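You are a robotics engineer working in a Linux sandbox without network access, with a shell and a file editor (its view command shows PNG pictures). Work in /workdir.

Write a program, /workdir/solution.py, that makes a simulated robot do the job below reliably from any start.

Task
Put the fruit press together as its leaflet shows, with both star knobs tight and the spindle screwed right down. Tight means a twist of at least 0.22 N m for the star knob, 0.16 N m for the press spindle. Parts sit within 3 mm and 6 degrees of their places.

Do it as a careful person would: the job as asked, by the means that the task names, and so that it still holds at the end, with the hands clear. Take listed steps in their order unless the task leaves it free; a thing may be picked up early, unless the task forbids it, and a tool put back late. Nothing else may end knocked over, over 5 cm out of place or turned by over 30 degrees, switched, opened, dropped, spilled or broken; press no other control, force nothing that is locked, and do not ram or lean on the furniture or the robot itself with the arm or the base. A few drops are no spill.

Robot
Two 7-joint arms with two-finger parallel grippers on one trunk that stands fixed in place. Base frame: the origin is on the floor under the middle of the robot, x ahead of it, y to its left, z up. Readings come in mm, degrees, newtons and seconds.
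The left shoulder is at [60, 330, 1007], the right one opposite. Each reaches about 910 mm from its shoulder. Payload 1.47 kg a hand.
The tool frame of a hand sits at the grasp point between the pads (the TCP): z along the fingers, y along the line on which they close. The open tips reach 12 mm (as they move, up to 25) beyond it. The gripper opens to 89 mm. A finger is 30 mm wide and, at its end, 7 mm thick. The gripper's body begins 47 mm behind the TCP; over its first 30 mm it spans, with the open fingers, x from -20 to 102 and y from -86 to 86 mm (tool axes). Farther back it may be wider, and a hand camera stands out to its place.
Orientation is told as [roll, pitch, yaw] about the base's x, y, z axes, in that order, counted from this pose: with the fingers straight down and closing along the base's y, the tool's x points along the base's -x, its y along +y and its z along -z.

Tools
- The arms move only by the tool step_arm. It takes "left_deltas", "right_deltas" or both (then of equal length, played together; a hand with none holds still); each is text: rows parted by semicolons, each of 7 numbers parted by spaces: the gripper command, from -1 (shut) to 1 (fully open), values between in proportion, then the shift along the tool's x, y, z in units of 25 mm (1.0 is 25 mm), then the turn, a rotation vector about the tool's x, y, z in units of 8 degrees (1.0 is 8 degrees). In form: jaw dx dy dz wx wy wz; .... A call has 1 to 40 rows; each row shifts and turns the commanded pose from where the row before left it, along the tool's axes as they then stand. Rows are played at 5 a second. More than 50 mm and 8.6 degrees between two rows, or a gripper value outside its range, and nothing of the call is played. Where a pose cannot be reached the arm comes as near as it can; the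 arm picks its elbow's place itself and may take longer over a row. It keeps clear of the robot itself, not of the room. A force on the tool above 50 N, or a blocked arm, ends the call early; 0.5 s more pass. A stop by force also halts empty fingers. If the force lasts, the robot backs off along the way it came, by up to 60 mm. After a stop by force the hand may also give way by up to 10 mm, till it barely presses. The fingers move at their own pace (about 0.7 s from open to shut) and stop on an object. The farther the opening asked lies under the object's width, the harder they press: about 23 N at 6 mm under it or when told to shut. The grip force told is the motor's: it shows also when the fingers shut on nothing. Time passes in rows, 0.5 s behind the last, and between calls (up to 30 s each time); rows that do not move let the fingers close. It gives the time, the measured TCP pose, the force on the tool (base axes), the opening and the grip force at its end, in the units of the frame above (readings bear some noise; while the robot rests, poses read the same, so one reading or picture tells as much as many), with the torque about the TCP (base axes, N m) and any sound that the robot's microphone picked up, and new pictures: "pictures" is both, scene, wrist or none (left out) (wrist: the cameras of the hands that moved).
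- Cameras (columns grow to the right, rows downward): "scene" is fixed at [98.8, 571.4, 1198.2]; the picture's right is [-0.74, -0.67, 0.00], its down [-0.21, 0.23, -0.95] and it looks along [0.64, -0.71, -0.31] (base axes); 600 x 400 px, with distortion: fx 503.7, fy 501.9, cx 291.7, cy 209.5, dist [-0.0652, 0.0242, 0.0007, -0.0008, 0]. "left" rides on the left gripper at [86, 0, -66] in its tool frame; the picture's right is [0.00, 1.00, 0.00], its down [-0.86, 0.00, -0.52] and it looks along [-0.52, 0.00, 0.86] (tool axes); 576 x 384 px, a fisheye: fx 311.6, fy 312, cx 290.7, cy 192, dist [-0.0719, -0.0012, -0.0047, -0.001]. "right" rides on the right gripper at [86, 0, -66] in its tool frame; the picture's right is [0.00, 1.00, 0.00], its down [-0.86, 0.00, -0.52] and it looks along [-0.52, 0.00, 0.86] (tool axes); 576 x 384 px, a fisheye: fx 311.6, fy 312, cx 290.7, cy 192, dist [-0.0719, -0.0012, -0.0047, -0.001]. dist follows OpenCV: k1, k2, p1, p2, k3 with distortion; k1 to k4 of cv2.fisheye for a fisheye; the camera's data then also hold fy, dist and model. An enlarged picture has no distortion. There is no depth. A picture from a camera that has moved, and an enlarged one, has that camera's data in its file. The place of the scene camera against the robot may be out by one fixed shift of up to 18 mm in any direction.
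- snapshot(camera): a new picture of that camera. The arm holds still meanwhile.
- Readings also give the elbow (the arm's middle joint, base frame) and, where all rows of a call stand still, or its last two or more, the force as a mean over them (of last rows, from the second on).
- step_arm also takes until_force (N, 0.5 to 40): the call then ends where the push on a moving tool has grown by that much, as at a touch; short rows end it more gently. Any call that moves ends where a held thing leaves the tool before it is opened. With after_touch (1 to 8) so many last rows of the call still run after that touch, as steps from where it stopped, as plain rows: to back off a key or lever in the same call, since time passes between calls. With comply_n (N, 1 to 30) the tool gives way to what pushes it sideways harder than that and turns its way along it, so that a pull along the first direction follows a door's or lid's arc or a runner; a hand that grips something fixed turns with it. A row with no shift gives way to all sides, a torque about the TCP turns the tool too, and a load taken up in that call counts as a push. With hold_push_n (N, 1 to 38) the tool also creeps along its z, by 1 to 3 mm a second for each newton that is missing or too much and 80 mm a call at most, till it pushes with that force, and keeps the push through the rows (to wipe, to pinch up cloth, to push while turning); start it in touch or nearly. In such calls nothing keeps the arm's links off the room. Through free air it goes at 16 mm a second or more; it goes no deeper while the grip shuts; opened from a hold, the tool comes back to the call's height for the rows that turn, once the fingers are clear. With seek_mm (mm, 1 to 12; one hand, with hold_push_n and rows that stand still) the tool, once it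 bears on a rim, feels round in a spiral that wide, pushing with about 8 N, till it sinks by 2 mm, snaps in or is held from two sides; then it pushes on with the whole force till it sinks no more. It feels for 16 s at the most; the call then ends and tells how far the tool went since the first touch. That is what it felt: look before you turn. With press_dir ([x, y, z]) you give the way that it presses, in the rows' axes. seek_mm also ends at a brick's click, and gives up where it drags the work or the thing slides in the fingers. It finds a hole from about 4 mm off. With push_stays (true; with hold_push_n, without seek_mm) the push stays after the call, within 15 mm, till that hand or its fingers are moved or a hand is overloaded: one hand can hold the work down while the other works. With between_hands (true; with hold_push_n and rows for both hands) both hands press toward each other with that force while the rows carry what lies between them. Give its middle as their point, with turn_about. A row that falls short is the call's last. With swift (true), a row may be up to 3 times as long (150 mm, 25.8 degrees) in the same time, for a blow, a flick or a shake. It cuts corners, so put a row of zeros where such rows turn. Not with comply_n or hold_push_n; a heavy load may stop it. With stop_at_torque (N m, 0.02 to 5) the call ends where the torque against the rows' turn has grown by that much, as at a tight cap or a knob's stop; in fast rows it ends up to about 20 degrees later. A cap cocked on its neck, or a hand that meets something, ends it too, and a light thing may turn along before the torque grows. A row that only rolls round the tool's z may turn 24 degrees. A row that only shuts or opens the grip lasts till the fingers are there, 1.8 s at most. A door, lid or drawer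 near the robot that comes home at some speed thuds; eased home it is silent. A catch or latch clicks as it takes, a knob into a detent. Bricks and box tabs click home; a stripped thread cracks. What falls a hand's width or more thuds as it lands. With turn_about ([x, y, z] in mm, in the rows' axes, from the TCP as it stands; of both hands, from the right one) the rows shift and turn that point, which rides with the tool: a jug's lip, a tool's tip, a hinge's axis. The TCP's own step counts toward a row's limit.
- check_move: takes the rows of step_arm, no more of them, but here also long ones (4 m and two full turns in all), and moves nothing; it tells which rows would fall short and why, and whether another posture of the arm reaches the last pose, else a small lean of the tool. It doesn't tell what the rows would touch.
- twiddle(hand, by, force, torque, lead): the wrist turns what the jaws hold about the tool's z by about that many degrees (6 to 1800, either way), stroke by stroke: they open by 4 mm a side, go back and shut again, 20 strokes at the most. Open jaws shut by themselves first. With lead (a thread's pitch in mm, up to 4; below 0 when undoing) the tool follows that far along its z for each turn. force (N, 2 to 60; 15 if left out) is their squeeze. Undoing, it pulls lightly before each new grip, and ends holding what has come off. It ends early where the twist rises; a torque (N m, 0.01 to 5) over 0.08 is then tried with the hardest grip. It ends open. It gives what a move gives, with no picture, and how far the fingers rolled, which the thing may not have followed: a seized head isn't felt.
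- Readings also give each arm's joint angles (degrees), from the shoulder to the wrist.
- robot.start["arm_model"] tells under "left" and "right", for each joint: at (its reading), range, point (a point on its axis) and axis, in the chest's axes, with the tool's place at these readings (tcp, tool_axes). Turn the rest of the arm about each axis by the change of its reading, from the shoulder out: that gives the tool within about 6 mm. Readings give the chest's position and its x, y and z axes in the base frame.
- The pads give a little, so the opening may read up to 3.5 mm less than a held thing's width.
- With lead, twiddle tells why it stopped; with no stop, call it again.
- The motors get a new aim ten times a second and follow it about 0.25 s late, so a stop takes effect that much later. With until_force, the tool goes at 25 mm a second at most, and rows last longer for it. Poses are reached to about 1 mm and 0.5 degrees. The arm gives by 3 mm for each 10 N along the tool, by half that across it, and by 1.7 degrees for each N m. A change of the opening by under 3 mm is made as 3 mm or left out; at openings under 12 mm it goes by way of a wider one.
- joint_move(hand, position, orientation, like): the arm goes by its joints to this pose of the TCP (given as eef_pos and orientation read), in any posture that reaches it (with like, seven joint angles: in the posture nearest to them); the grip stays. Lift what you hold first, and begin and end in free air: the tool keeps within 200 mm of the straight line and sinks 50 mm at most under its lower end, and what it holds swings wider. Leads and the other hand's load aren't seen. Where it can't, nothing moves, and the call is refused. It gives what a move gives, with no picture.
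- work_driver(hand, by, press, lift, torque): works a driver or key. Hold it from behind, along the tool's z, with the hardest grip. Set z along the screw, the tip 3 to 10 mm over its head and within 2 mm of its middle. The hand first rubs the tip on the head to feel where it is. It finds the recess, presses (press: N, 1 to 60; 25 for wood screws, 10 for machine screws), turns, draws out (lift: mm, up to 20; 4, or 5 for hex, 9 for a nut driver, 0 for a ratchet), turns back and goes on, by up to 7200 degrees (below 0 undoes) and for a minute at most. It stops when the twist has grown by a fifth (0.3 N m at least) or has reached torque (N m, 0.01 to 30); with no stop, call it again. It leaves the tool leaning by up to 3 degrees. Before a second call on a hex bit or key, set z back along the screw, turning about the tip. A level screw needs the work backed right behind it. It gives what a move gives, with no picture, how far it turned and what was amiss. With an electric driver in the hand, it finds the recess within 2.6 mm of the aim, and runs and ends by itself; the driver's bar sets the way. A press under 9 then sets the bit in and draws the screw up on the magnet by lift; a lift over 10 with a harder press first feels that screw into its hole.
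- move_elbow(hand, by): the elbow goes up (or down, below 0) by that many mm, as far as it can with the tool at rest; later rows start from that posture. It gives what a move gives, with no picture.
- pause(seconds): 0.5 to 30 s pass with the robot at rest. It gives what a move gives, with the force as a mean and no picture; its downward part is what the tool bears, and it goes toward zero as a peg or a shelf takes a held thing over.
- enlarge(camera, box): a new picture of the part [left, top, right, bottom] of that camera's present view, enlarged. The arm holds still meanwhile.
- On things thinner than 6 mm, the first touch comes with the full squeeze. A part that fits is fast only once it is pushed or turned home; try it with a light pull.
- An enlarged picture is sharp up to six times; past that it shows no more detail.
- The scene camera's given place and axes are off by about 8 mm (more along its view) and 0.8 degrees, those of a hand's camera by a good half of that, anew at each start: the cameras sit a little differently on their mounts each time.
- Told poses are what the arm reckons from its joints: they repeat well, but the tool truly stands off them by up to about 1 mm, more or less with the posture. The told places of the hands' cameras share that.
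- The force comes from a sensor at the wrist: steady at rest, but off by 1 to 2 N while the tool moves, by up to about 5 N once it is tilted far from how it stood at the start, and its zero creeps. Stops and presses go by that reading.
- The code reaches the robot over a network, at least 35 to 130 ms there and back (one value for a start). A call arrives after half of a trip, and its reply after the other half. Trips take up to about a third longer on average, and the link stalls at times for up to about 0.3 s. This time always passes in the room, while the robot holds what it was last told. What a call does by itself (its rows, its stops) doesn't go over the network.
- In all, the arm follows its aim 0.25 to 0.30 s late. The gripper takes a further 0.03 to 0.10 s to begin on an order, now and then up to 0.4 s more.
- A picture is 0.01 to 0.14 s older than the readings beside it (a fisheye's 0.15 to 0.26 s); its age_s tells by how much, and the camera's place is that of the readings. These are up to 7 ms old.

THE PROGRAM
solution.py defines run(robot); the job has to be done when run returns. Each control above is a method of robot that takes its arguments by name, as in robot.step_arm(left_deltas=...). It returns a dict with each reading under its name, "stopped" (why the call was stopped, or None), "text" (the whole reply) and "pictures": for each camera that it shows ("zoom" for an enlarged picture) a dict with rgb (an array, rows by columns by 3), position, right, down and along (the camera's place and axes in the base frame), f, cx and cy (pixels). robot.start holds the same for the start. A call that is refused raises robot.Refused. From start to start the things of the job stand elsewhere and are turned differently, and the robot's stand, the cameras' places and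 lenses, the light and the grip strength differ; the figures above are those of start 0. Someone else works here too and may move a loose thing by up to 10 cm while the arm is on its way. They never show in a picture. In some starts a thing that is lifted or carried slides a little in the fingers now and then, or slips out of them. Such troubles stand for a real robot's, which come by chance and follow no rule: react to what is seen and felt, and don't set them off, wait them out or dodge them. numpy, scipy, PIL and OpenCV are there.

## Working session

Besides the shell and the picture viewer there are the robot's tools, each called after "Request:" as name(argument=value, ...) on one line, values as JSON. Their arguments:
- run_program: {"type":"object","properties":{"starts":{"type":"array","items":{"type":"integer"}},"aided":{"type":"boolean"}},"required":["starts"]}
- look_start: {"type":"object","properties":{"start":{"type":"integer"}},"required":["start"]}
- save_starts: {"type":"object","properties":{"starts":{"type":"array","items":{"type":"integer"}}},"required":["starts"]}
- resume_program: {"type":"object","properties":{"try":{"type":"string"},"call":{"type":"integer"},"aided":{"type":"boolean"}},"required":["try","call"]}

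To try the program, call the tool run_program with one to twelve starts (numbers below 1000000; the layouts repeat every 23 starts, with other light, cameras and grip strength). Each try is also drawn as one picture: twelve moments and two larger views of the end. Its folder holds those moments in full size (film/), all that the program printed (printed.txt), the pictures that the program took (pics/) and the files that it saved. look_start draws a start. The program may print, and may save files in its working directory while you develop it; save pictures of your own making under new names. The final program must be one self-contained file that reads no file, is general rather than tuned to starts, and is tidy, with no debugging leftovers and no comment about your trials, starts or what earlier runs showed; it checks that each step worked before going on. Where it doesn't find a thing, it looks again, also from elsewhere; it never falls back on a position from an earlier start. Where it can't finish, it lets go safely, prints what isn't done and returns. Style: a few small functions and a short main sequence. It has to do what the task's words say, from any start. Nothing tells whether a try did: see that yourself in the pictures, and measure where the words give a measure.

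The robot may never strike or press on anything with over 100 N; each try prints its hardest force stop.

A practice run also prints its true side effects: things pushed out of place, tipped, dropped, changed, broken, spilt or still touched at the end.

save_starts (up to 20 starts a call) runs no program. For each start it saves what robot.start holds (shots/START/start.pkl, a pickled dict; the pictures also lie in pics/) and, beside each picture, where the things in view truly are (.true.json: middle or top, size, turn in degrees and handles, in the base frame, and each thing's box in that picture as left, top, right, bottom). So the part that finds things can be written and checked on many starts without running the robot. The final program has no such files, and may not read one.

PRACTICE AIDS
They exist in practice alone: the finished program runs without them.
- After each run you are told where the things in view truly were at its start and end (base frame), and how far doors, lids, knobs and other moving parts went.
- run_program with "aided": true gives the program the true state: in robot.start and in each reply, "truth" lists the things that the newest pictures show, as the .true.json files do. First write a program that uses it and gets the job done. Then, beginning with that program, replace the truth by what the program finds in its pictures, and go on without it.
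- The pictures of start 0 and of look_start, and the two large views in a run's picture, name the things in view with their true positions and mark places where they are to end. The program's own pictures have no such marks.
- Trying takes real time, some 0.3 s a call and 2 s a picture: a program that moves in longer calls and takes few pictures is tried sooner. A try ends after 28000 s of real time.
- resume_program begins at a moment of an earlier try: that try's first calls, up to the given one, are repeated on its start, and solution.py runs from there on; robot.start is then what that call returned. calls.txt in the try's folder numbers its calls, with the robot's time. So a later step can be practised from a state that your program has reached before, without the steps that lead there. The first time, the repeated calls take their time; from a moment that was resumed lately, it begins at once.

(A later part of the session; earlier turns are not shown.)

```bash
cd /workdir; cat src/4_plan.py
```

```text
# ---------------------------------------------------------------- planning clear of things

HOVER = 55
# A goal is a pose on a host, reached straight down from hover above it, the last part (entry) in a fit. The thing may
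# be let go at one of the gaps above it; swing is the clockwise turn that starts its thread there.
Goal = namedtuple("Goal", "host pose hover entry gaps swing", defaults=(HOVER, 0, (0,), 0))
Stance = namedtuple("Stance", "cost pose thing gap", defaults=(0,))
Leg = namedtuple("Leg", "arm grip take put goal")
PADS = np.r_[np.tile((0, 0.5, 2, 3, 4), 2), np.full(6, 4), 58, 68, 60, 60, 60]


def box_gaps(boxes, points):
    """The distance from each box to the nearest of the points."""
    outside = np.maximum(np.maximum(boxes[:, :1] - points, points - boxes[:, 1:]), 0)
    return np.sqrt((outside ** 2).sum(axis=2).min(axis=1))


def lowest(poses, boxes, pads):
    """The level of the lowest of the padded boxes at each of the poses."""
    up = poses[..., 2, :3]
    return poses[..., 2, 3] + (up @ boxes.mean(axis=1).T - np.abs(up) @ (boxes[:, 1] - boxes[:, 0]).T / 2 - pads).min(axis=-1)


def way_out(tool, grip):
    """The poses by which the open hand leaves a grip."""
    back = tool @ shift(z=-grip.lead)
    return [back, raised(back, HOVER)]


def stances_at(goal, shape, thing=None):
    """The poses in which a thing may be let go at a goal."""
    spins = [turn("z", angle) for angle in range(0, 360, 15)] if goal.swing else shape.spins
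    return [Stance(gap / 4, raised(goal.pose, gap) @ spin, thing, gap) for gap in goal.gaps for spin in spins]


def cheapest_way(costs, fees):
    """The (hold, place) pairs of the takes and puts that lead most cheaply from place 0 to place 1."""
    onward = np.where(np.arange(costs.shape[1]) == 1, 0, np.inf)
    for _ in range(5):
        puts = costs + onward
        takes = costs + (fees + puts.min(axis=1))[:, None]
        onward[2:] = takes.min(axis=0)[2:]
    way, place = [], 0
    while place != 1 and np.isfinite(takes[:, place].min()):
        hold = takes[:, place].argmin()
        way += [(hold, place), (hold, puts[hold].argmin())]
        place = way[-1][1]
    return way


class Bench:
    """The two arms, and what is known of the table and the things on it."""

    def __init__(self, robot):
        self.arms = [Arm(robot, side) for side in ("right", "left")]
        self.table, self.things, self.active = 740.0, [], None
        self.first_views, self.first_parts, self.bad_spots = [], [], []

    def all(self, shape, fitted=False):
        return [thing for thing in self.things if thing.shape is shape and thing.fitted == fitted]

    def nearest_arm(self, point):
        return min(self.arms, key=lambda arm: norm(point - arm.shoulder))

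    def gap(self, pose, boxes, pads, skip, horizon=17):
        """The least distance, up to horizon, from the padded boxes at this pose to the table and the things."""
        pads, inverse = np.broadcast_to(pads, len(boxes)), inv(pose)
        least = min(horizon, lowest(pose, boxes, pads) - self.table)
        for thing in self.things:
            near = box_gaps(boxes, moved(inverse, [thing.middle])) - pads < thing.shape.radius + least
            if thing is not skip and least > 0 and near.any():
                points, reach = moved(inverse @ thing.pose, thing.shape.points), (pads[near] + least)[:, None]
                points = points[((points > (boxes[near, 0] - reach).min(axis=0))
                                 & (points < (boxes[near, 1] + reach).max(axis=0))).all(axis=1)]
                if len(points):
                    least = min(least, (box_gaps(boxes[near], points) - pads[near]).min())
        return least

    def clearance(self, arm, tool, opening, skip=None):
        """How far the hand, the wrist and the forearm keep from everything."""
        wrist = arm.wrist(tool)[0]
        links = moved(inv(tool), arm.shoulder + wrist * (1 - np.array([[0], [80], [160], [240]]) / norm(wrist)))
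        balls = np.vstack([(0, 0, -246), links])[:, None].repeat(2, axis=1)
        return self.gap(tool, np.vstack([hand_boxes(round(opening)), balls]), PADS, skip)

    def is_clear(self, arm, poses, opening, load, grip, slack):
        """Whether the hand and its load keep 9 mm, less the slack, from everything at all these poses."""
        return all(self.clearance(arm, pose, opening, load) > 9 - slack
                   and (not load or self.gap(pose @ inv(grip), load.shape.boxes, 0, load) > 9 - max(slack, 0))
                   for pose in poses[::-3] + poses[-2::-3] + poses[-3::-3])

    def route(self, arm, start, end, opening, load=None, grip=None, slack=0):
        """The corners of a short clear way that rises straight from start and sinks straight to end, or None."""
        def column(pose):
            rise = (raised(pose, height) for height in (0, 20, 45, 70, 95, 125, 160, 200, 250))
            return [next(rise), *itertools.takewhile(lambda above: np.isfinite(arm.strain(above, slack)), rise)]

        def length(a, b):
            step, near_edge = step_between(a, b), max(640 - b[0, 3], 0) if load else 0
            return max(norm(step[:3]), 5 * norm(step[3:])) + (40 + 2 * near_edge) * (norm(step) > 1)

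        first, last, halfway = column(start), column(end), start @ nudge(step_between(start, end) / 2)
        vias = [shift(min(600 - pose[0, 3], -50)) @ pose for pose in (start, end)]
        between = (vias[0][:3, 3] + vias[1][:3, 3]) / 2
        vias.append(shift(*between) @ pointing(bearing(between - arm.shoulder), 25))
        vias += [shift(x - halfway[0, 3]) @ halfway for x in (640, 675, 770) if load]
        corners = first + [raised(pose, self.table + z - pose[2, 3]) for pose in vias for z in (200, 270, 330)] + last
        left = [length(corner, end) for corner in corners]
        queue, reached = [(length(start, pose) + left[i], [i]) for i, pose in enumerate(first)], set()
        while queue:
            queue.sort(reverse=True)
            total, way = queue.pop()
            if way[-1] in reached:
                continue
            a, b = corners[way[-2:][0]], corners[way[-1]]
            poses = line(a, b, 14, 6)
            if np.isfinite(arm.strain(np.array(poses), slack)).all() and self.is_clear(arm, [a] + poses, opening, load, grip, slack):
                if way[-1] >= len(corners) - len(last):
                    return [start, *(corners[i] for i in way), end]
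                reached.add(way[-1])
                queue += [(total - left[way[-1]] + length(b, corners[i]) + left[i], way + [i])
                          for i in range(len(first), len(corners)) if i not in reached]
        return None

    def lowered(self, arm, poses):
        """The way through the poses, sunk until the load is carried just clear of what stands below."""
        def is_free(pose):
            return (np.isfinite(arm.strain(pose)) and self.clearance(arm, pose, arm.width, arm.load) > 16
                    and self.gap(pose @ inv(arm.grip), arm.load.shape.boxes, 0, arm.load) > 16)

        places = np.array(poses)[:, :3, 3]
        drops = [0, *(next(drop for drop in range(0, 400, 12) if not is_free(raised(pose, -12 - drop))) for pose in poses[1:-1]), 0]
        apart = norm(places[:, None, :2] - places[:, :2], axis=2)
        levels = np.minimum((places[:, 2] - drops - 1.3 * np.maximum(apart - 12, 0)).max(axis=1), places[:, 2])
        way = [raised(pose, level - pose[2, 3]) for pose, level in zip(poses, levels)]
        return way[:1] + [b for a, b, drop in zip(way, way[1:], places[1:, 2] - levels[1:]) if drop < 1 or norm(step_between(a, b)) > 1]

    def follow_route(self, arm, end):
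        """Takes the arm to the tool pose end; a load is carried low and slowly."""
        trip = arm, arm.pose, end, max(arm.width, arm.opening), arm.load, arm.grip
        way = self.route(*trip, slack=-7) or self.route(*trip, slack=1) or self.route(*trip, slack=5)
        if not way:
            raise Trouble(f"no clear way for the {arm.side} arm")
        poses = way[:1]
        for a, b in zip(way, way[1:]):
            if norm(step_between(a, b)) > 1:
                poses += line(a, b, 22 if arm.load else 40) + [b]
        arm.travel((self.lowered(arm, poses) if arm.load else poses)[1:-1] or [end])

    def move(self, arm, end, opening=None):
        """Takes the arm and its load to the tool pose end, with the other arm out of the way."""
        if self.active not in (None, arm) or arm.is_contorted() and not arm.load:
            self.park(self.active or arm)
        self.active = arm
        arm.opening = arm.opening if opening is None else opening
        try:
            self.follow_route(arm, end)
        except FellShort:
            self.park(arm)
            self.active = arm
            self.follow_route(arm, end)

    def parking(self, arm):
        return shift(620, np.sign(arm.shoulder[1]) * 540, self.table + 340) @ pointing(0, 25)

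    def park(self, arm):
        """Takes the arm aside, and its joints back into their posture."""
        try:
            self.follow_route(arm, self.parking(arm))
        except FellShort:
            arm.play(line(arm.pose, raised(arm.pose, self.table + 340 - arm.pose[2, 3])))
        if arm.pose[2, 3] > self.table + 280:
            arm.swing_to(self.parking(arm))
        self.active = None

    def freedom(self, spots, thing):
        """How far these spots on the table lie from all but the thing, and within the strip that the arms reach well."""
        taken = np.vstack([moved(other.pose, other.shape.points[::5]) for other in self.things if other is not thing] + self.bad_spots)
        x, y, _ = spots.T
        return np.min([KDTree(taken[:, :2]).query(spots[:, :2])[0], x - 450, 800 - x, 570 - abs(y)], axis=0)

    def stations(self, thing):
        """Goals at which a thing can be put down to be gripped anew: the freest spots of the table, or its stand."""
        shape = thing.shape
        goals = [Goal(stand, raised(stand.pose, 4), HOVER, PILOT) for stand in self.all(STAND) if shape is SPINDLE]
        for y in range(-480, 481, 120):
            spots = grid(range(540, 741, 20), range(y - 50, y + 51, 20), [self.table])
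            rooms = self.freedom(spots, thing)
            for rest in RESTS[shape]:
                if rooms.max() > norm(moved(rest, shape.points)[:, :2], axis=1).max() + 20:
                    goals += [Goal(None, shift(*spots[rooms.argmax()]) @ turn("z", angle) @ rest)
                              for angle in range(0, shape.period if is_upright(rest) else 360, 20)]
        return goals

    def efforts(self, grips, stances, goal):
        """How awkward it is for each arm and grip (rows) to hold a thing at each of a goal's stances."""
        poses, grips = np.array([stance.pose for stance in stances]), np.array([grip.pose for grip in grips])[:, None]
        tools = np.array([poses @ grips, shift(z=goal.hover) @ poses @ grips, poses @ turn("z", -goal.swing) @ grips])
        costs = 4 * np.abs(tools[0, ..., 2, 1]) + [stance.cost for stance in stances]
        costs[lowest(tools[0], hand_boxes(24), 0) < self.table] = np.inf
        return np.vstack([costs + arm.strain(tools).max(axis=0) for arm in self.arms])

    def room(self, arm, grip, stance, swing):
        """How much room the hand has at a stance: open and shut, through the swing, and on its way in."""
        tools = [stance.pose @ turn("z", -angle) @ grip.pose for angle in np.arange(0, swing + 1, 20)]
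        trials = [(tool, opening, stance.thing) for tool in tools for opening in (grip.opening, grip.width)]
        trials += [(raised(way_out(tools[0], grip)[0], height), grip.opening, None) for height in (0, 18, 36) if grip.lead]
        room = 15
        for trial in trials:
            room = min(room, self.clearance(arm, *trial)) if room > 1.5 else room
        return room

    def best_clear(self, arm, grip, stances, efforts, swing=0):
        """The best of the stances in which the hand has room; tight ones cost more."""
        best = Stance(np.inf, None, None)
        for i in itertools.takewhile(lambda i: efforts[i] < best.cost, np.argsort(efforts)):
            room = self.room(arm, grip, stances[i], swing)
            if room > 1.5 and efforts[i] + 4 / room < best.cost:
                best = stances[i]._replace(cost=efforts[i] + 4 / room)
        return best

    def first_leg(self, things, goals, failures):
        """The first leg of the easiest way to bring one of the things to the first goal, by the others if need be, or None.

        Room is checked only for the ways that look best.
        """
        shape, only = things[0].shape, things[0] if len(things) == 1 else None
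        holds, goals = list(itertools.product(self.arms, GRIPS[shape])), [Goal(None, None), *goals]
        places = [[Stance(0, thing.pose @ spin, thing) for thing in things for spin in shape.spins]]
        places += [stances_at(place, shape, only) for place in goals[1:]]
        efforts = [self.efforts(GRIPS[shape], stances, place) for stances, place in zip(places, goals)]
        costs, checked = np.column_stack([effort.min(axis=1) for effort in efforts]), {}
        costs[:, 2:] += 2.5
        costs[[grip.cost >= ROUGH for _, grip in holds], 1] = np.inf
        fees = [6 + grip.cost + (arm is not self.active)
                + sum(2 + 3 * (leg.grip is grip) for leg in failures if leg.arm is arm) for arm, grip in holds]
        while way := cheapest_way(costs, fees):
            if all(step in checked for step in way):
                leg = Leg(*holds[way[0][0]], checked[way[0]], checked[way[1]], goals[way[1][1]])
                if self.route(leg.arm, raised(leg.take.pose @ leg.grip.pose, HOVER), raised(
                        leg.put.pose @ leg.grip.pose, leg.goal.hover), leg.grip.width, leg.take.thing, leg.grip.pose):
                    return leg
                costs[way[1]] = np.inf
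            for hold, place in way:
                if (hold, place) not in checked:
                    checked[hold, place] = self.best_clear(*holds[hold], places[place], efforts[place][hold], goals[place].swing)
                    costs[hold, place] = checked[hold, place].cost
                    if np.isinf(costs[hold, place]):
                        break
        return None

    def plan(self, things, goal, failures):
        """The next leg that brings one of the things toward the goal, straight there or else by stations, or None."""
        return self.first_leg(things, [goal], failures) or self.first_leg(things, [goal, *self.stations(things[0])], failures)

    def dragging(self, thing):
        """The arm, the pose of its shut fingers on top of a thing, and the stroke that draws it best into the open, or None."""
        points, core = moved(thing.pose, thing.shape.points), thing.shape.boxes + [[1.5], [-1.5]]
        aside = 0.6 * thing.shape.radius * thing.pose[:3, np.ptp(thing.shape.points, axis=0).argmax()]
        tops = [points[(points[:, 2] - 0.4 * norm(points - thing.middle - part * aside, axis=1)).argmax()] for part in (0, 1, -1)]
        presses = [(arm, grip_at(top, bearing(top - arm.shoulder) + heading, lean, 30 * cos(lean), 0, 0, 0).pose)
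                   for top in tops for heading in (0, -20, 20, -45, 45) for lean in (25, 15, 35, 45, 55, 65) for arm in self.arms]
        strokes = [stroke for step in circle(10, 0, 24) for stroke in itertools.takewhile(
            lambda stroke: self.gap(shift(*stroke + 2 * UP) @ thing.pose, core, 0, thing) > 0, np.outer(range(1, 21), step))]

        def worth(stroke):
            return np.minimum(self.freedom(points[::9] + stroke, thing), 60).mean() - abs(norm(stroke) - 130) / 6

        def is_free(arm, tools):
            return np.isfinite(arm.strain(np.array(tools))).all() and all(self.clearance(arm, tool, 0, thing) > 2 for tool in tools)

        presses = [(arm, tool) for arm, tool in presses if is_free(arm, line(raised(tool, HOVER + 15), tool, 15))]
        return next(((arm, tool, stroke) for stroke in sorted(strokes, key=worth)[::-1] if norm(stroke) > 25 for arm, tool in presses
                     if is_free(arm, line(tool, shift(*stroke) @ tool, 12)[::-1])), None)

    def stowing(self, leg):
        """The leg that puts the load of an unfinished one down at the handiest station."""
        thing, grip = leg.take.thing, leg.grip._replace(pose=leg.arm.grip)
        puts = [(self.best_clear(leg.arm, grip, stances, self.efforts([grip], stances, goal)[self.arms.index(leg.arm)]), goal)
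                for goal in self.stations(thing) for stances in [stances_at(goal, thing.shape, thing)]]
        puts = [(put, goal) for put, goal in puts if put.pose is not None]
        if not puts:
            raise Trouble(f"no place to put the {thing.shape.name} down")
        return Leg(leg.arm, grip, leg.take, *min(puts, key=lambda pair: pair[0].cost + norm(step_between(thing.pose, pair[0].pose)[3:]) / 20))
```

```bash
cd /workdir; cat src/5_find.py src/7_main.py
```

```text
# ---------------------------------------------------------------- finding the things

STOCK = {LEAFLET: 1, RACK: 1, HOOP: 1, PLATE: 1, BEAM: 1, SPINDLE: 1, STAND: 1, SLEEVE: 2, KNOB: 2}
SIDES = (-65, 56), (0, 6), (65, 56), (0, 42)


def look_from(bench, arm, tool, point, radius):
    """A picture of all within radius of point, from the nearest pose to tool that the arm reaches in the clear."""
    outward = square_to(UP, tool[:3, 3] - arm.shoulder)
    for _ in range(50):
        reach = norm(arm.wrist(tool)[0])
        if not 300 < reach < 630:
            tool = shift(*8 * np.sign(500 - reach) * outward) @ tool
        elif bench.clearance(arm, tool, 30) < 17:
            tool = raised(tool, 10)
    with suppress(FellShort):
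        bench.move(arm, tool, 0)
    return arm.picture(moved(tool @ CAMERA, (0, 0, 400)) if point is None else point, radius)


def look_round(bench, arm, point, radius, distance, sides):
    """Pictures of a place from several sides, each given as a heading away from the arm's and a lean."""
    tools = [pointing(bearing(point - arm.shoulder) + aside, lean) for aside, lean in sides]
    return [look_from(bench, arm, shift(*point - moved(tool @ CAMERA, (0, 0, distance))) @ tool, point, radius) for tool in tools]


def survey(bench, offset=0):
    """Looks over the whole table, and notes its colour as each camera sees it."""
    views = [look_from(bench, arm, shift(x + offset, np.sign(arm.shoulder[1]) * (y - offset), 1080) @ pointing(0, 31), None, 1000)
             for arm in bench.arms for x, y in ((700, 550), (570, 400), (700, 240), (570, 90))]
    for arm in bench.arms:
        arm.table_tones = np.median([view.table_tones(bench.table) for view in views if view.arm is arm], axis=0)
    return views


def yaw_span(thing, degrees):
    """How far to search a thing's turn about the upright; not at all for a round one."""
    return degrees if thing.shape.period > 15 or not is_upright(thing.pose) else 0


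def find(bench, views, shape):
    """The best match for a thing of this shape that stands on the table and is none of the known things, or None."""
    overview, reach = Overview(views, bench.things), 4 + shape.radius / 20
    best, least = None, 0.33
    for rest in [shift(z=4), *RESTS[SPINDLE]] if shape is SPINDLE else [UPRIGHT]:
        for likeness, placing in overview.candidates(shape.marks_at(rest), TABLE, (bench.table, bench.table), 0, 20):
            if likeness > least:
                thing = Thing(shape, placing @ rest)
                match = fit(views, thing, (reach, reach, 0, 0, 0, yaw_span(thing, 36 if shape is KNOB else 9)), bench.things)
                quality = likeness * match.score * min(2 * match.share, 1)
                if match.score > 0.52 and quality > least:
                    best, least = Thing(shape, match.pose), quality
    return best


def calibrate(bench, base, views, spans):
    """Finds from the base and the fingertips how each camera sits on its hand, and where the base truly stands."""
    frame = shift(*base.middle)
    matches = [(view, match) for view in views for match in [fit([view], base, spans, bench.things)] if match.score > 0.45]
    if any(sum(view.arm is arm for view, _ in matches) < 3 for arm in bench.arms):
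        raise Trouble("the base is not seen well enough")
    tips = [(view.arm, moved(inv(view.camera) @ match.pose, TIPS.middle)) for view in views for match in
            [fit([view], Thing(TIPS, view.hand.pose), (0, 9, 9, 0, 0, 0), frame=view.hand.pose)] if match.score > 0.55]
    play = np.diag(np.repeat([0.6, 0.06], 3) ** 2)
    scales = [np.linalg.cholesky(inv(inv(match.weight) + play)).T for _, match in matches]

    def unpack(values):
        mounts = dict(zip(bench.arms, map(nudge, values[:12].reshape(2, 6))))
        return mounts, frame @ shift(*values[12:15]) @ turn("z", values[15]) @ inv(frame) @ base.pose

    def misses(values):
        mounts, pose = unpack(values)
        seen = (view.camera @ inv(view.hand.pose @ CAMERA @ mounts[view.arm]) @ pose @ inv(match.pose) for view, match in matches)
        steps = [scale @ step_between(frame, move @ frame) for scale, move in zip(scales, seen)]
        asides = [np.cross(moved(inv(CAMERA @ mounts[arm]), TIPS.middle), tip / norm(tip)) / 0.4 for arm, tip in tips]
        return np.r_[np.ravel(steps), np.ravel(asides), values[:12] / np.tile(np.repeat([5, 0.5], 3), 2)]

    mounts, base.pose = unpack(least_squares(misses, np.zeros(16), loss="soft_l1", f_scale=2).x)
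    for arm in bench.arms:
        arm.mount = mounts[arm]
    bench.table = base.pose[2, 3]


def take_stock(bench, views):
    """Adds those things to the bench that are still unknown and show in the views; true if none is missing then."""
    for shape, count in STOCK.items():
        for _ in range(count - len(bench.all(shape))):
            thing = find(bench, views, FULL_RACK if shape is RACK else shape)
            if not thing:
                break
            bench.things.append(Thing(shape, thing.pose))
            if shape is RACK:
                bench.things += [Thing(STAVE, thing.pose @ slot) for slot in SLOTS]
            if shape is SPINDLE and is_upright(thing.pose) and not bench.all(STAND):
                under = fit(views, Thing(STAND, raised(thing.pose, -4)), (1, 1, 0, 0, 0, 90), bench.things)
                bench.things.append(Thing(STAND, under.pose))
    return all(len(bench.all(shape)) == count for shape, count in STOCK.items())


def get_bearings(bench):
    """Finds the base, calibrates the cameras on it, and finds everything else."""
    for arm in bench.arms:
        arm.swing_to(bench.parking(arm))
    views = survey(bench)
    base = find(bench, views, BASE) or find(bench, survey(bench, 50), BASE)
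    if not base:
        raise Trouble("the base is not found")
    base.pose = base.pose @ turn("z", 180 * (base.pose[0, 0] < 0))
    bench.things.append(base)
    close_views = [view for arm in bench.arms[::-1] for view in
                   look_round(bench, arm, base.pose[:3, 3] + 50 * UP, 200, 330, ((-50, 38), (0, 10), (50, 38), (0, 45)))]
    calibrate(bench, base, close_views, (14, 14, 14, 1.2, 1.2, 1.5))
    if not take_stock(bench, views):
        take_stock(bench, survey(bench, 50))
    calibrate(bench, base, close_views, (3, 3, 3, 0.6, 0.6, 0.6))
    bench.first_views = views
    bench.first_parts = [Thing(thing.shape, thing.pose) for thing in bench.things if thing.shape in GRIPS]


def guesses(bench, views, shape, area, apart):
    """How a fallen thing may lie in the area, on the table or on other things: (likeness, placing, rest), the best first."""
    found = []
    for covering, height in ((bench.things, 25), ([thing for thing in bench.things if thing.shape is shape], 190)):
        overview = Overview(views, covering)
        found += [(*candidate, rest) for rest in RESTS[shape] for candidate in overview.candidates(
            shape.marks_at(rest), area, (bench.table, bench.table + height), 45, apart)]
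    return sorted(found, key=lambda guess: -guess[0])


def examine(bench, shape, point):
    """How well a thing of this shape shows near the point from all sides, and that thing. It likelier lies level than propped."""
    views = look_round(bench, bench.nearest_arm(point), point, shape.radius + 90, 220 + shape.radius, SIDES)
    ideas, best = guesses(bench, views, shape, (point[:2] - 45, point[:2] + 45), 7), (0, None)
    for likeness, placing, rest in [idea for rest in RESTS[shape] for idea in [idea for idea in ideas if idea[2] is rest][:4]]:
        frame, swing = shift(*moved(placing @ rest, shape.middle)) @ turn("z", bearing(placing[:, 0])), 500 / shape.radius
        level = Thing(shape, frame @ shift(*-moved(rest, shape.middle)) @ rest)
        for thing, spans, bonus in ((level, (7, 7, 9, 0, 0, yaw_span(level, 1.5 * swing)), 0.04),
                                    (Thing(shape, placing @ rest), (4, 6, 6, swing, 1.5 * swing, swing), 0)):
            thing.pose = fit(views, thing, spans, bench.things, frame).pose
            match = fit(views, thing, np.divide(spans, 3), bench.things, frame)
            sunk = bench.table - moved(match.pose, shape.points)[:, 2].min()
            if likeness > 0.45 and match.share > 0.4 and sunk < 5 and match.score + bonus > best[0]:
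                best = match.score + bonus, Thing(shape, match.pose)
    return best


def search(bench, shape):
    """Looks for a thing that has gone astray, first where the table has changed; true if it is found."""
    for offset in (0, 50):
        views, tried, best = survey(bench, offset), [], (0.6, None)
        for view, earlier in zip(views, [] if offset else bench.first_views):
            view.compare(earlier, bench.first_parts, bench.table)
        for likeness, placing, rest in guesses(bench, views, shape, TABLE, 20):
            point = moved(placing @ rest, shape.middle)
            if likeness > 0.5 and best[0] < 0.7 and len(tried) < 4 and all(norm(point[:2] - other[:2]) > 35 for other in tried):
                tried.append(point)
                best = max(best, examine(bench, shape, point), key=lambda finding: finding[0])
        if thing := best[1]:
            thing.astray = True
            bench.things.append(thing)
            return True
    return False


# ---------------------------------------------------------------- the job

def fit_staves(bench, base):
    """The far sockets come first and apart, as they may be reached only with the fingers on a stave's edges."""
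    for angle in (0, -60, 60, -30, -90, -120, 30, -150, 90, 120, 150, 180):
        socket = base.pose @ turn("z", angle) @ shift(SOCKET_RADIUS, 0, SOCKET_FLOOR) @ turn("z", 90)
        put_in(bench, STAVE, Goal(base, socket, 112, SOCKET_TOP - SOCKET_FLOOR, (0, 5, 9, 14)))


def fit_hoop(bench, base):
    put_in(bench, HOOP, Goal(base, base.pose @ shift(z=HOOP_FOOT), 40, 14, (0, 5, 9)))


def fit_plate(bench, base):
    put_in(bench, PLATE, Goal(base, base.pose @ shift(z=SOCKET_TOP), 105, 85))


def fit_sleeves(bench, base):
    for y in (-ROD_Y, ROD_Y):
        put_in(bench, SLEEVE, Goal(base, base.pose @ shift(0, y, POST_TOP), 106, ROD_TOP - POST_TOP))


def fit_beam(bench, base):
    put_in(bench, BEAM, Goal(base, base.pose @ shift(z=BEAM_FOOT) @ turn("z", 90), 46, ROD_TOP - BEAM_FOOT))


def fit_knobs(bench, base):
    for y in (ROD_Y, -ROD_Y):
        tighten_knob(bench, put_in(bench, KNOB, Goal(base, base.pose @ shift(0, y, ROD_TOP - 1), 18, swing=60)))


def fit_spindle(bench, base):
    beam = bench.all(BEAM, fitted=True)[0]
    nut = base.pose @ shift(z=NUT_TOP - PILOT)
    tighten_spindle(bench, put_in(bench, SPINDLE, Goal(beam, nut, PILOT + 16, PILOT)))


STEPS = [("staves", fit_staves), ("hoop", fit_hoop), ("pressing plate", fit_plate), ("sleeves", fit_sleeves),
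         ("crossbeam", fit_beam), ("star knobs", fit_knobs), ("spindle", fit_spindle)]


def withdraw(bench):
    """Takes the working hand clear, after lowering whatever it still holds until it rests."""
    arm = bench.active
    if arm and arm.load:
        arm.feel([raised(arm.pose, bench.table - arm.pose[2, 3])], 4)
        arm.load = None
        arm.set_opening(arm.width + 10)
    if arm:
        bench.park(arm)


def run(robot):
    bench, undone = Bench(robot), list(STEPS)
    try:
        get_bearings(bench)
        while undone:
            undone[0][1](bench, bench.all(BASE)[0])
            undone.pop(0)
    except (Trouble, robot.Refused) as trouble:
        print(f"Not done: {', '.join(name for name, _ in undone)}; {trouble}.")
    try:
        withdraw(bench)
    except (Trouble, robot.Refused) as trouble:
        print(f"The hand is not clear: {trouble}.")
```

```bash
cd /workdir; cat src/6_handle.py; ls; cat build.py; ls hooks 2>/dev/null
```

```text
# ---------------------------------------------------------------- taking and fitting a part

def let_go(arm, grip):
    """Opens the fingers and takes the hand clear."""
    arm.load = None
    arm.set_opening(grip.opening)
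    back, above = way_out(arm.pose, grip)
    arm.travel(line(arm.pose, back, 10) + line(back, above, 14))


def seen_at(bench, arm, thing, spans):
    """The thing's pose as a close picture shows it within the spans."""
    match = fit([arm.picture(thing.middle, thing.shape.radius + 12)], thing, spans, bench.things)
    if match.score < 0.45:
        thing.in_doubt = True
        raise Trouble(f"the {thing.shape.name} is not where it was")
    return match.pose


def take(bench, leg):
    """Takes hold of the leg's thing, where a last picture shows it, and lifts it."""
    arm, grip, thing = leg.arm, leg.grip, leg.take.thing
    thing.pose = leg.take.pose
    bench.move(arm, way_out(thing.pose @ grip.pose, grip)[-1], grip.opening)
    with suppress(*[Trouble] * thing.astray):
        thing.pose = seen_at(bench, arm, thing, (4, 4, 0, 0, 0, yaw_span(thing, 5)))
    tool = thing.pose @ grip.pose
    if bench.clearance(arm, tool, grip.opening, thing) < 0.3:
        raise Trouble(f"no room for the fingers at the {thing.shape.name}")
    back, above = way_out(tool, grip)
    thing.in_doubt = True
    arm.travel(line(arm.pose, above) + line(above, raised(back, 40), 10))
    if arm.feel([back, tool], 6):
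        arm.travel([raised(arm.pose, 1.5)])
    offset = step_between(tool, arm.pose) * (1, 0, 1, 0, 1, 0)
    if norm(offset[:3]) < 5:
        arm.set_opening(0)
    if abs(arm.width + 1 - grip.width) > 4 or norm(offset[:3]) >= 5:
        let_go(arm, grip)
        raise Trouble(f"the {thing.shape.name} was missed")
    arm.load, arm.grip, thing.in_doubt = thing, grip.pose @ nudge(offset), False
    arm.travel(line(arm.pose, raised(arm.pose, 25), 8))


def gauge_load(bench, arm, spans):
    """Measures how the load sits in the fingers."""
    match = fit([arm.picture(arm.load.middle, arm.load.shape.radius + 15)], arm.load, spans, bench.things, arm.pose)
    if match.score > 0.45:
        arm.load.pose, arm.grip = match.pose, inv(match.pose) @ arm.pose


def sighted(bench, arm, goal):
    """The correction that a picture from here makes to the goal's place."""
    if not goal.host:
        return np.eye(4)
    match = fit([arm.picture(goal.pose[:3, 3], 150)], goal.host, (2.5, 2.5, 0, 0, 0, 0.6), bench.things)
    return match.pose @ inv(goal.host.pose) if match.score > 0.6 else np.eye(4)


def lower_in(arm, goal, seat, gap, seek):
    """Lowers the load to gap above the pose seat, feeling for the opening if it lands beside it; true if it went in."""
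    def height():
        return arm.load.pose[2, 3] - seat[2, 3]

    tool = seat @ arm.grip
    arm.travel(line(arm.pose, raised(tool, height())))
    touched = (arm.feel([raised(tool, goal.entry + 7)], 6)
               or arm.feel([raised(tool, goal.entry + 4), raised(tool, gap or -3)], 5, stride=3))
    if touched and goal.entry and height() > gap + 3:
        arm.play([arm.pose], hold_push_n=6, seek_mm=seek, press_dir=(-arm.pose[2, :3]).tolist())
    return not touched or height() < max(gap + 2, 10)


def thread_takes(arm, goal, hanging):
    """Turns the load clockwise; true if a light pull then shows that its thread holds."""
    axis = arm.load.pose[:3, 3]
    arm.play(arc(raised(arm.pose, -0.5), axis, 0, -goal.swing, 6), stop_at_torque=0.25)
    for _ in range(4):
        arm.play([raised(arm.pose, 2)])
        if hanging - arm.force[2] > 3:
            return True
    return False


def set_down(bench, leg):
    """Carries the load to the leg's goal, lets go of it there and looks that it stays."""
    arm, thing, goal = leg.arm, leg.arm.load, leg.goal
    seat = raised(leg.put.pose, -leg.put.gap)
    first = (4, 0.8, 4, 3, 6, 2) if thing.astray else (1.5, 0.8, 1, 1, 1.5, 1)
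    for spans, seek in ((first, 4), ((8, 0.8, 12, 1, 12, 1), 6), ((3, 0.8, 3, 1, 3, 1), 9)):
        bench.move(arm, raised(leg.put.pose, goal.hover) @ arm.grip)
        gauge_load(bench, arm, spans)
        hanging = arm.force[2]
        if (lower_in(arm, goal, sighted(bench, arm, goal) @ seat, leg.put.gap, seek)
                and (not goal.swing or thread_takes(arm, goal, hanging))):
            break
        arm.travel(line(arm.pose, raised(arm.pose, leg.put.pose[2, 3] + goal.hover - thing.pose[2, 3]), 10))
    else:
        bench.bad_spots += [] if goal.host else [seat[:3, 3]]
        raise Trouble(f"the {thing.shape.name} does not go in")
    thing.pose = seat @ turn("z", bearing((inv(seat) @ thing.pose)[:, 0]) if goal.swing else 0)
    thing.astray = True
    let_go(arm, leg.grip)
    seen_at(bench, arm, thing, (3, 3, 6, 1.5, 1.5, yaw_span(thing, 4)))


def is_at(thing, goal):
    """Whether a thing sits at the goal, however it is turned about its own axis."""
    return (norm(thing.middle - moved(goal.pose, thing.shape.middle)) < 4
            and abs(thing.pose[:3, 2] @ goal.pose[:3, 2]) > cos(5))


def recover(bench, leg):
    """Puts down what is left in the hand after a mishap, and looks for all things whose place is in doubt."""
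    if leg and leg.arm.load:
        set_down(bench, bench.stowing(leg))
    for thing in [thing for thing in bench.things if thing.in_doubt]:
        bench.things.remove(thing)
        if arm := bench.active:
            arm.play(line(arm.pose, raised(arm.pose, np.clip(bench.table + 270 - arm.pose[2, 3], 0, 140))))
        search(bench, thing.shape)


def drag(bench, thing, arm, tool, stroke):
    """Draws a thing that cannot be gripped where it lies along under the fingertips."""
    bench.move(arm, raised(tool, HOVER), 0)
    thing.in_doubt = True
    if arm.feel([raised(tool, 8), raised(tool, -5)], 3):
        arm.play(line(arm.pose, shift(*stroke) @ arm.pose, 6), hold_push_n=4, press_dir=(-arm.pose[2, :3]).tolist())
    arm.travel(line(arm.pose, raised(arm.pose, HOVER), 14))


def next_leg(bench, shape, goal, failures, may_drag):
    """The next leg for a stray part of this shape, or else for any, or None."""
    for thing in [thing for thing in bench.all(shape) if thing.astray]:
        if leg := bench.plan([thing], goal, failures):
            return leg
        if way := may_drag and bench.dragging(thing):
            drag(bench, thing, *way)
            raise Trouble(f"the {shape.name} had to be drawn into the open")
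    others = [thing for thing in bench.all(shape) if not thing.astray]
    return others and bench.plan(others, goal, failures)


def put_in(bench, shape, goal):
    """Gets a part of this shape into the goal, whatever befalls it on the way, and returns it."""
    leg, failures = None, []
    for attempt in range(16):
        try:
            recover(bench, leg)
            if not bench.all(shape) and not search(bench, shape):
                break
            for thing in bench.all(shape):
                if is_at(thing, goal):
                    thing.fitted = True
                    return thing
            leg = next_leg(bench, shape, goal, failures, attempt < 8)
            if not leg:
                break
            take(bench, leg)
            set_down(bench, leg)
        except Trouble as trouble:
            print("Trying again, as", trouble)
            failures += [leg] if leg else []
    raise Trouble(f"a {shape.name} could not be {'brought to its place' if bench.all(shape) else 'found'}")


# ---------------------------------------------------------------- tightening

KNOB_PITCH, KNOB_TWIST = 1.5, 0.32
SPINDLE_PITCH, SPINDLE_TWIST, CRANK_RADIUS = 4, 0.25, 39
# The shut fingers beside the spindle's hub, with their tips below its bar.
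CRANKS = [grip_at((0, 0, BAR_HEIGHT), 0, lean, 15 * cos(lean) + 13.5 * np.tan(np.radians(lean)), 17, 0, 0)
          for lean in (15, 20, 25, 30, 35)]


def widest_stroke(bench, knob):
    """The arm, grip and tool pose for the widest stroke that can be made on a knob, and that stroke."""
    stances, grips = [Stance(0, knob.pose @ spin, knob) for spin in KNOB.spins], GRIPS[KNOB][:20:2]
    for sweep in (144, 108, 72, 36):
        efforts = bench.efforts(grips, stances, Goal(None, knob.pose, swing=sweep))
        choices = [(stance.cost + grip.cost, arm, grip, stance.pose @ grip.pose)
                   for (arm, grip), effort in zip(itertools.product(bench.arms, grips), efforts)
                   for stance in [bench.best_clear(arm, grip, stances, effort, sweep)] if stance.cost < 8]
        if choices:
            return (*min(choices, key=lambda choice: choice[0])[1:], sweep)
    raise Trouble("a star knob is out of reach")


def tighten_knob(bench, knob):
    """Screws a knob down stroke by stroke until it takes the twist."""
    arm, grip, tool, sweep = widest_stroke(bench, knob)
    axis, seat = knob.pose[:3, 3], bench.table + BEAM_TOP
    full = 360 * (axis[2] - seat) / KNOB_PITCH
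    bench.move(arm, raised(tool, HOVER), grip.opening)
    arm.feel([tool], 6)
    rest = arm.twist(axis)
    for turned in range(0, int(full) + 1500, sweep):
        start = raised(tool, -KNOB_PITCH * min(turned + sweep / 2, full) / 360)
        back = wrapped(heading_of(start) - heading_of(arm.aim) - sweep / 2) + sweep / 2
        arm.travel(arc(start, axis, -back, 0, 22), strained=True, swift=True)
        arm.set_opening(0)
        if arm.play(arc(start, axis, 0, -sweep, 8), strained=True, stop_at_torque=0.2):
            for _ in range(10):
                if arm.twist(axis) - rest > KNOB_TWIST:
                    knob.pose = raised(knob.pose, seat - axis[2])
                    let_go(arm, grip)
                    if turned + sweep < full - 600:
                        raise Trouble("a star knob jams above the crossbeam")
                    return
                arm.play([swung(arm.pose, axis, -2)])
        arm.set_opening(grip.opening)
    let_go(arm, grip)
    raise Trouble("a star knob does not come tight")


def crank_stance(bench, spindle):
    """The arm, and its tool pose on the spindle's axis, that best go round the spindle."""
    drop, choices = bench.table + NUT_TOP - HUB_FOOT - spindle.pose[2, 3], []
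    for arm, grip, heading in itertools.product(bench.arms, CRANKS, range(-90, 91, 15)):
        tool = shift(*spindle.pose[:3, 3]) @ turn("z", heading) @ grip.pose
        tools = np.array([shift(x, y, z) @ tool for x, y, _ in circle(CRANK_RADIUS, 0, 8) for z in (drop, HOVER)])
        choices.append((arm.strain(tools).max() + grip.cost, arm, tool, tools[::2]))
    for cost, arm, tool, tools in sorted(choices, key=lambda choice: choice[0]):
        if np.isfinite(cost) and all(bench.clearance(arm, pose, 0, spindle) > 3 for pose in tools):
            return arm, tool
    raise Trouble("the spindle is out of reach")


def tighten_spindle(bench, spindle):
    """Cranks the spindle down by its bar, slowly toward the end, until it takes the twist."""
    arm, tool = crank_stance(bench, spindle)
    axis, start = spindle.pose[:3, 3], bearing(spindle.pose[:, 0]) + 90
    travel = axis[2] - (bench.table + NUT_TOP - HUB_FOOT)

    def crank(angle):
        drop = min(travel, SPINDLE_PITCH * angle / 360)
        return shift(CRANK_RADIUS * cos(start - angle), CRANK_RADIUS * cos(start - angle - 90), -drop) @ tool

    def takes_twist(angle):
        arm.travel([crank(angle - 10)])
        rest = arm.twist(axis)
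        for step in np.arange(0, 36, 1.5):
            arm.play([crank(angle + step)], strained=True)
            if arm.twist(axis) - rest > SPINDLE_TWIST:
                arm.travel([crank(angle + step - 10), crank(angle + step - 20)])
                return True
        return False

    bench.move(arm, raised(crank(0), HOVER), 0)
    arm.feel([crank(0)], 6)
    turned, full, tight = 0, 360 * travel / SPINDLE_PITCH, False
    while turned < full + 900 and not tight:
        stride = 6 if turned < full - 300 else 1.8
        stopped = arm.play([crank(turned + stride * i) for i in range(1, 37)], until_force=4)
        turned += wrapped(start - bearing(arm.aim[:3, 3] - tool[:3, 3]) - turned - 120) + 120
        tight = stopped and takes_twist(turned)
    arm.travel(line(arm.pose, raised(arm.pose, HOVER), 14))
    if not tight or turned < full - 270:
        raise Trouble("the spindle does not come right down and tight")
    spindle.pose = raised(spindle.pose, -travel)
ba.py
ba_base.py
ba_f.py
ba_knob.py
ba_parts.py
base0.py
base1.py
build.py
cal1.py
cal2.py
cal3.py
cases.py
cfg.py
core.py
data.py
dev.py
ed.py
ev.sh
hooks
jl.sh
lg.sh
mk_searches.py
mont.py
pics
runs
rv.py
shots
smoke.py
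solution.py
src
st.py
start0
sv.py
sv2.py
t1.py
t10.py
t11.py
t12.py
t13.py
t14.py
t15.py
t16.py
t17.py
t18.py
t19.py
t2.py
t20.py
t21.py
t22.py
t23.py
t24.py
t25.py
t26.py
t27.py
t28.py
t29.py
t3.py
t30.py
t31.py
t32.py
t33.py
t4.py
t5.py
t6.py
t7.py
t8.py
t9.py
t_fit.py
tmp
import sys,glob
src=''.join(open(f).read() for f in sorted(glob.glob('/workdir/src/*.py')))
open('/workdir/core.py','w').write(src)
for h in sys.argv[1:]:
    src+='\n\n'+open(f'/workdir/hooks/{h}.py').read()
open('/workdir/solution.py','w').write(src)
collect.py
drop.py
full.py
spy.py
survey.py
```

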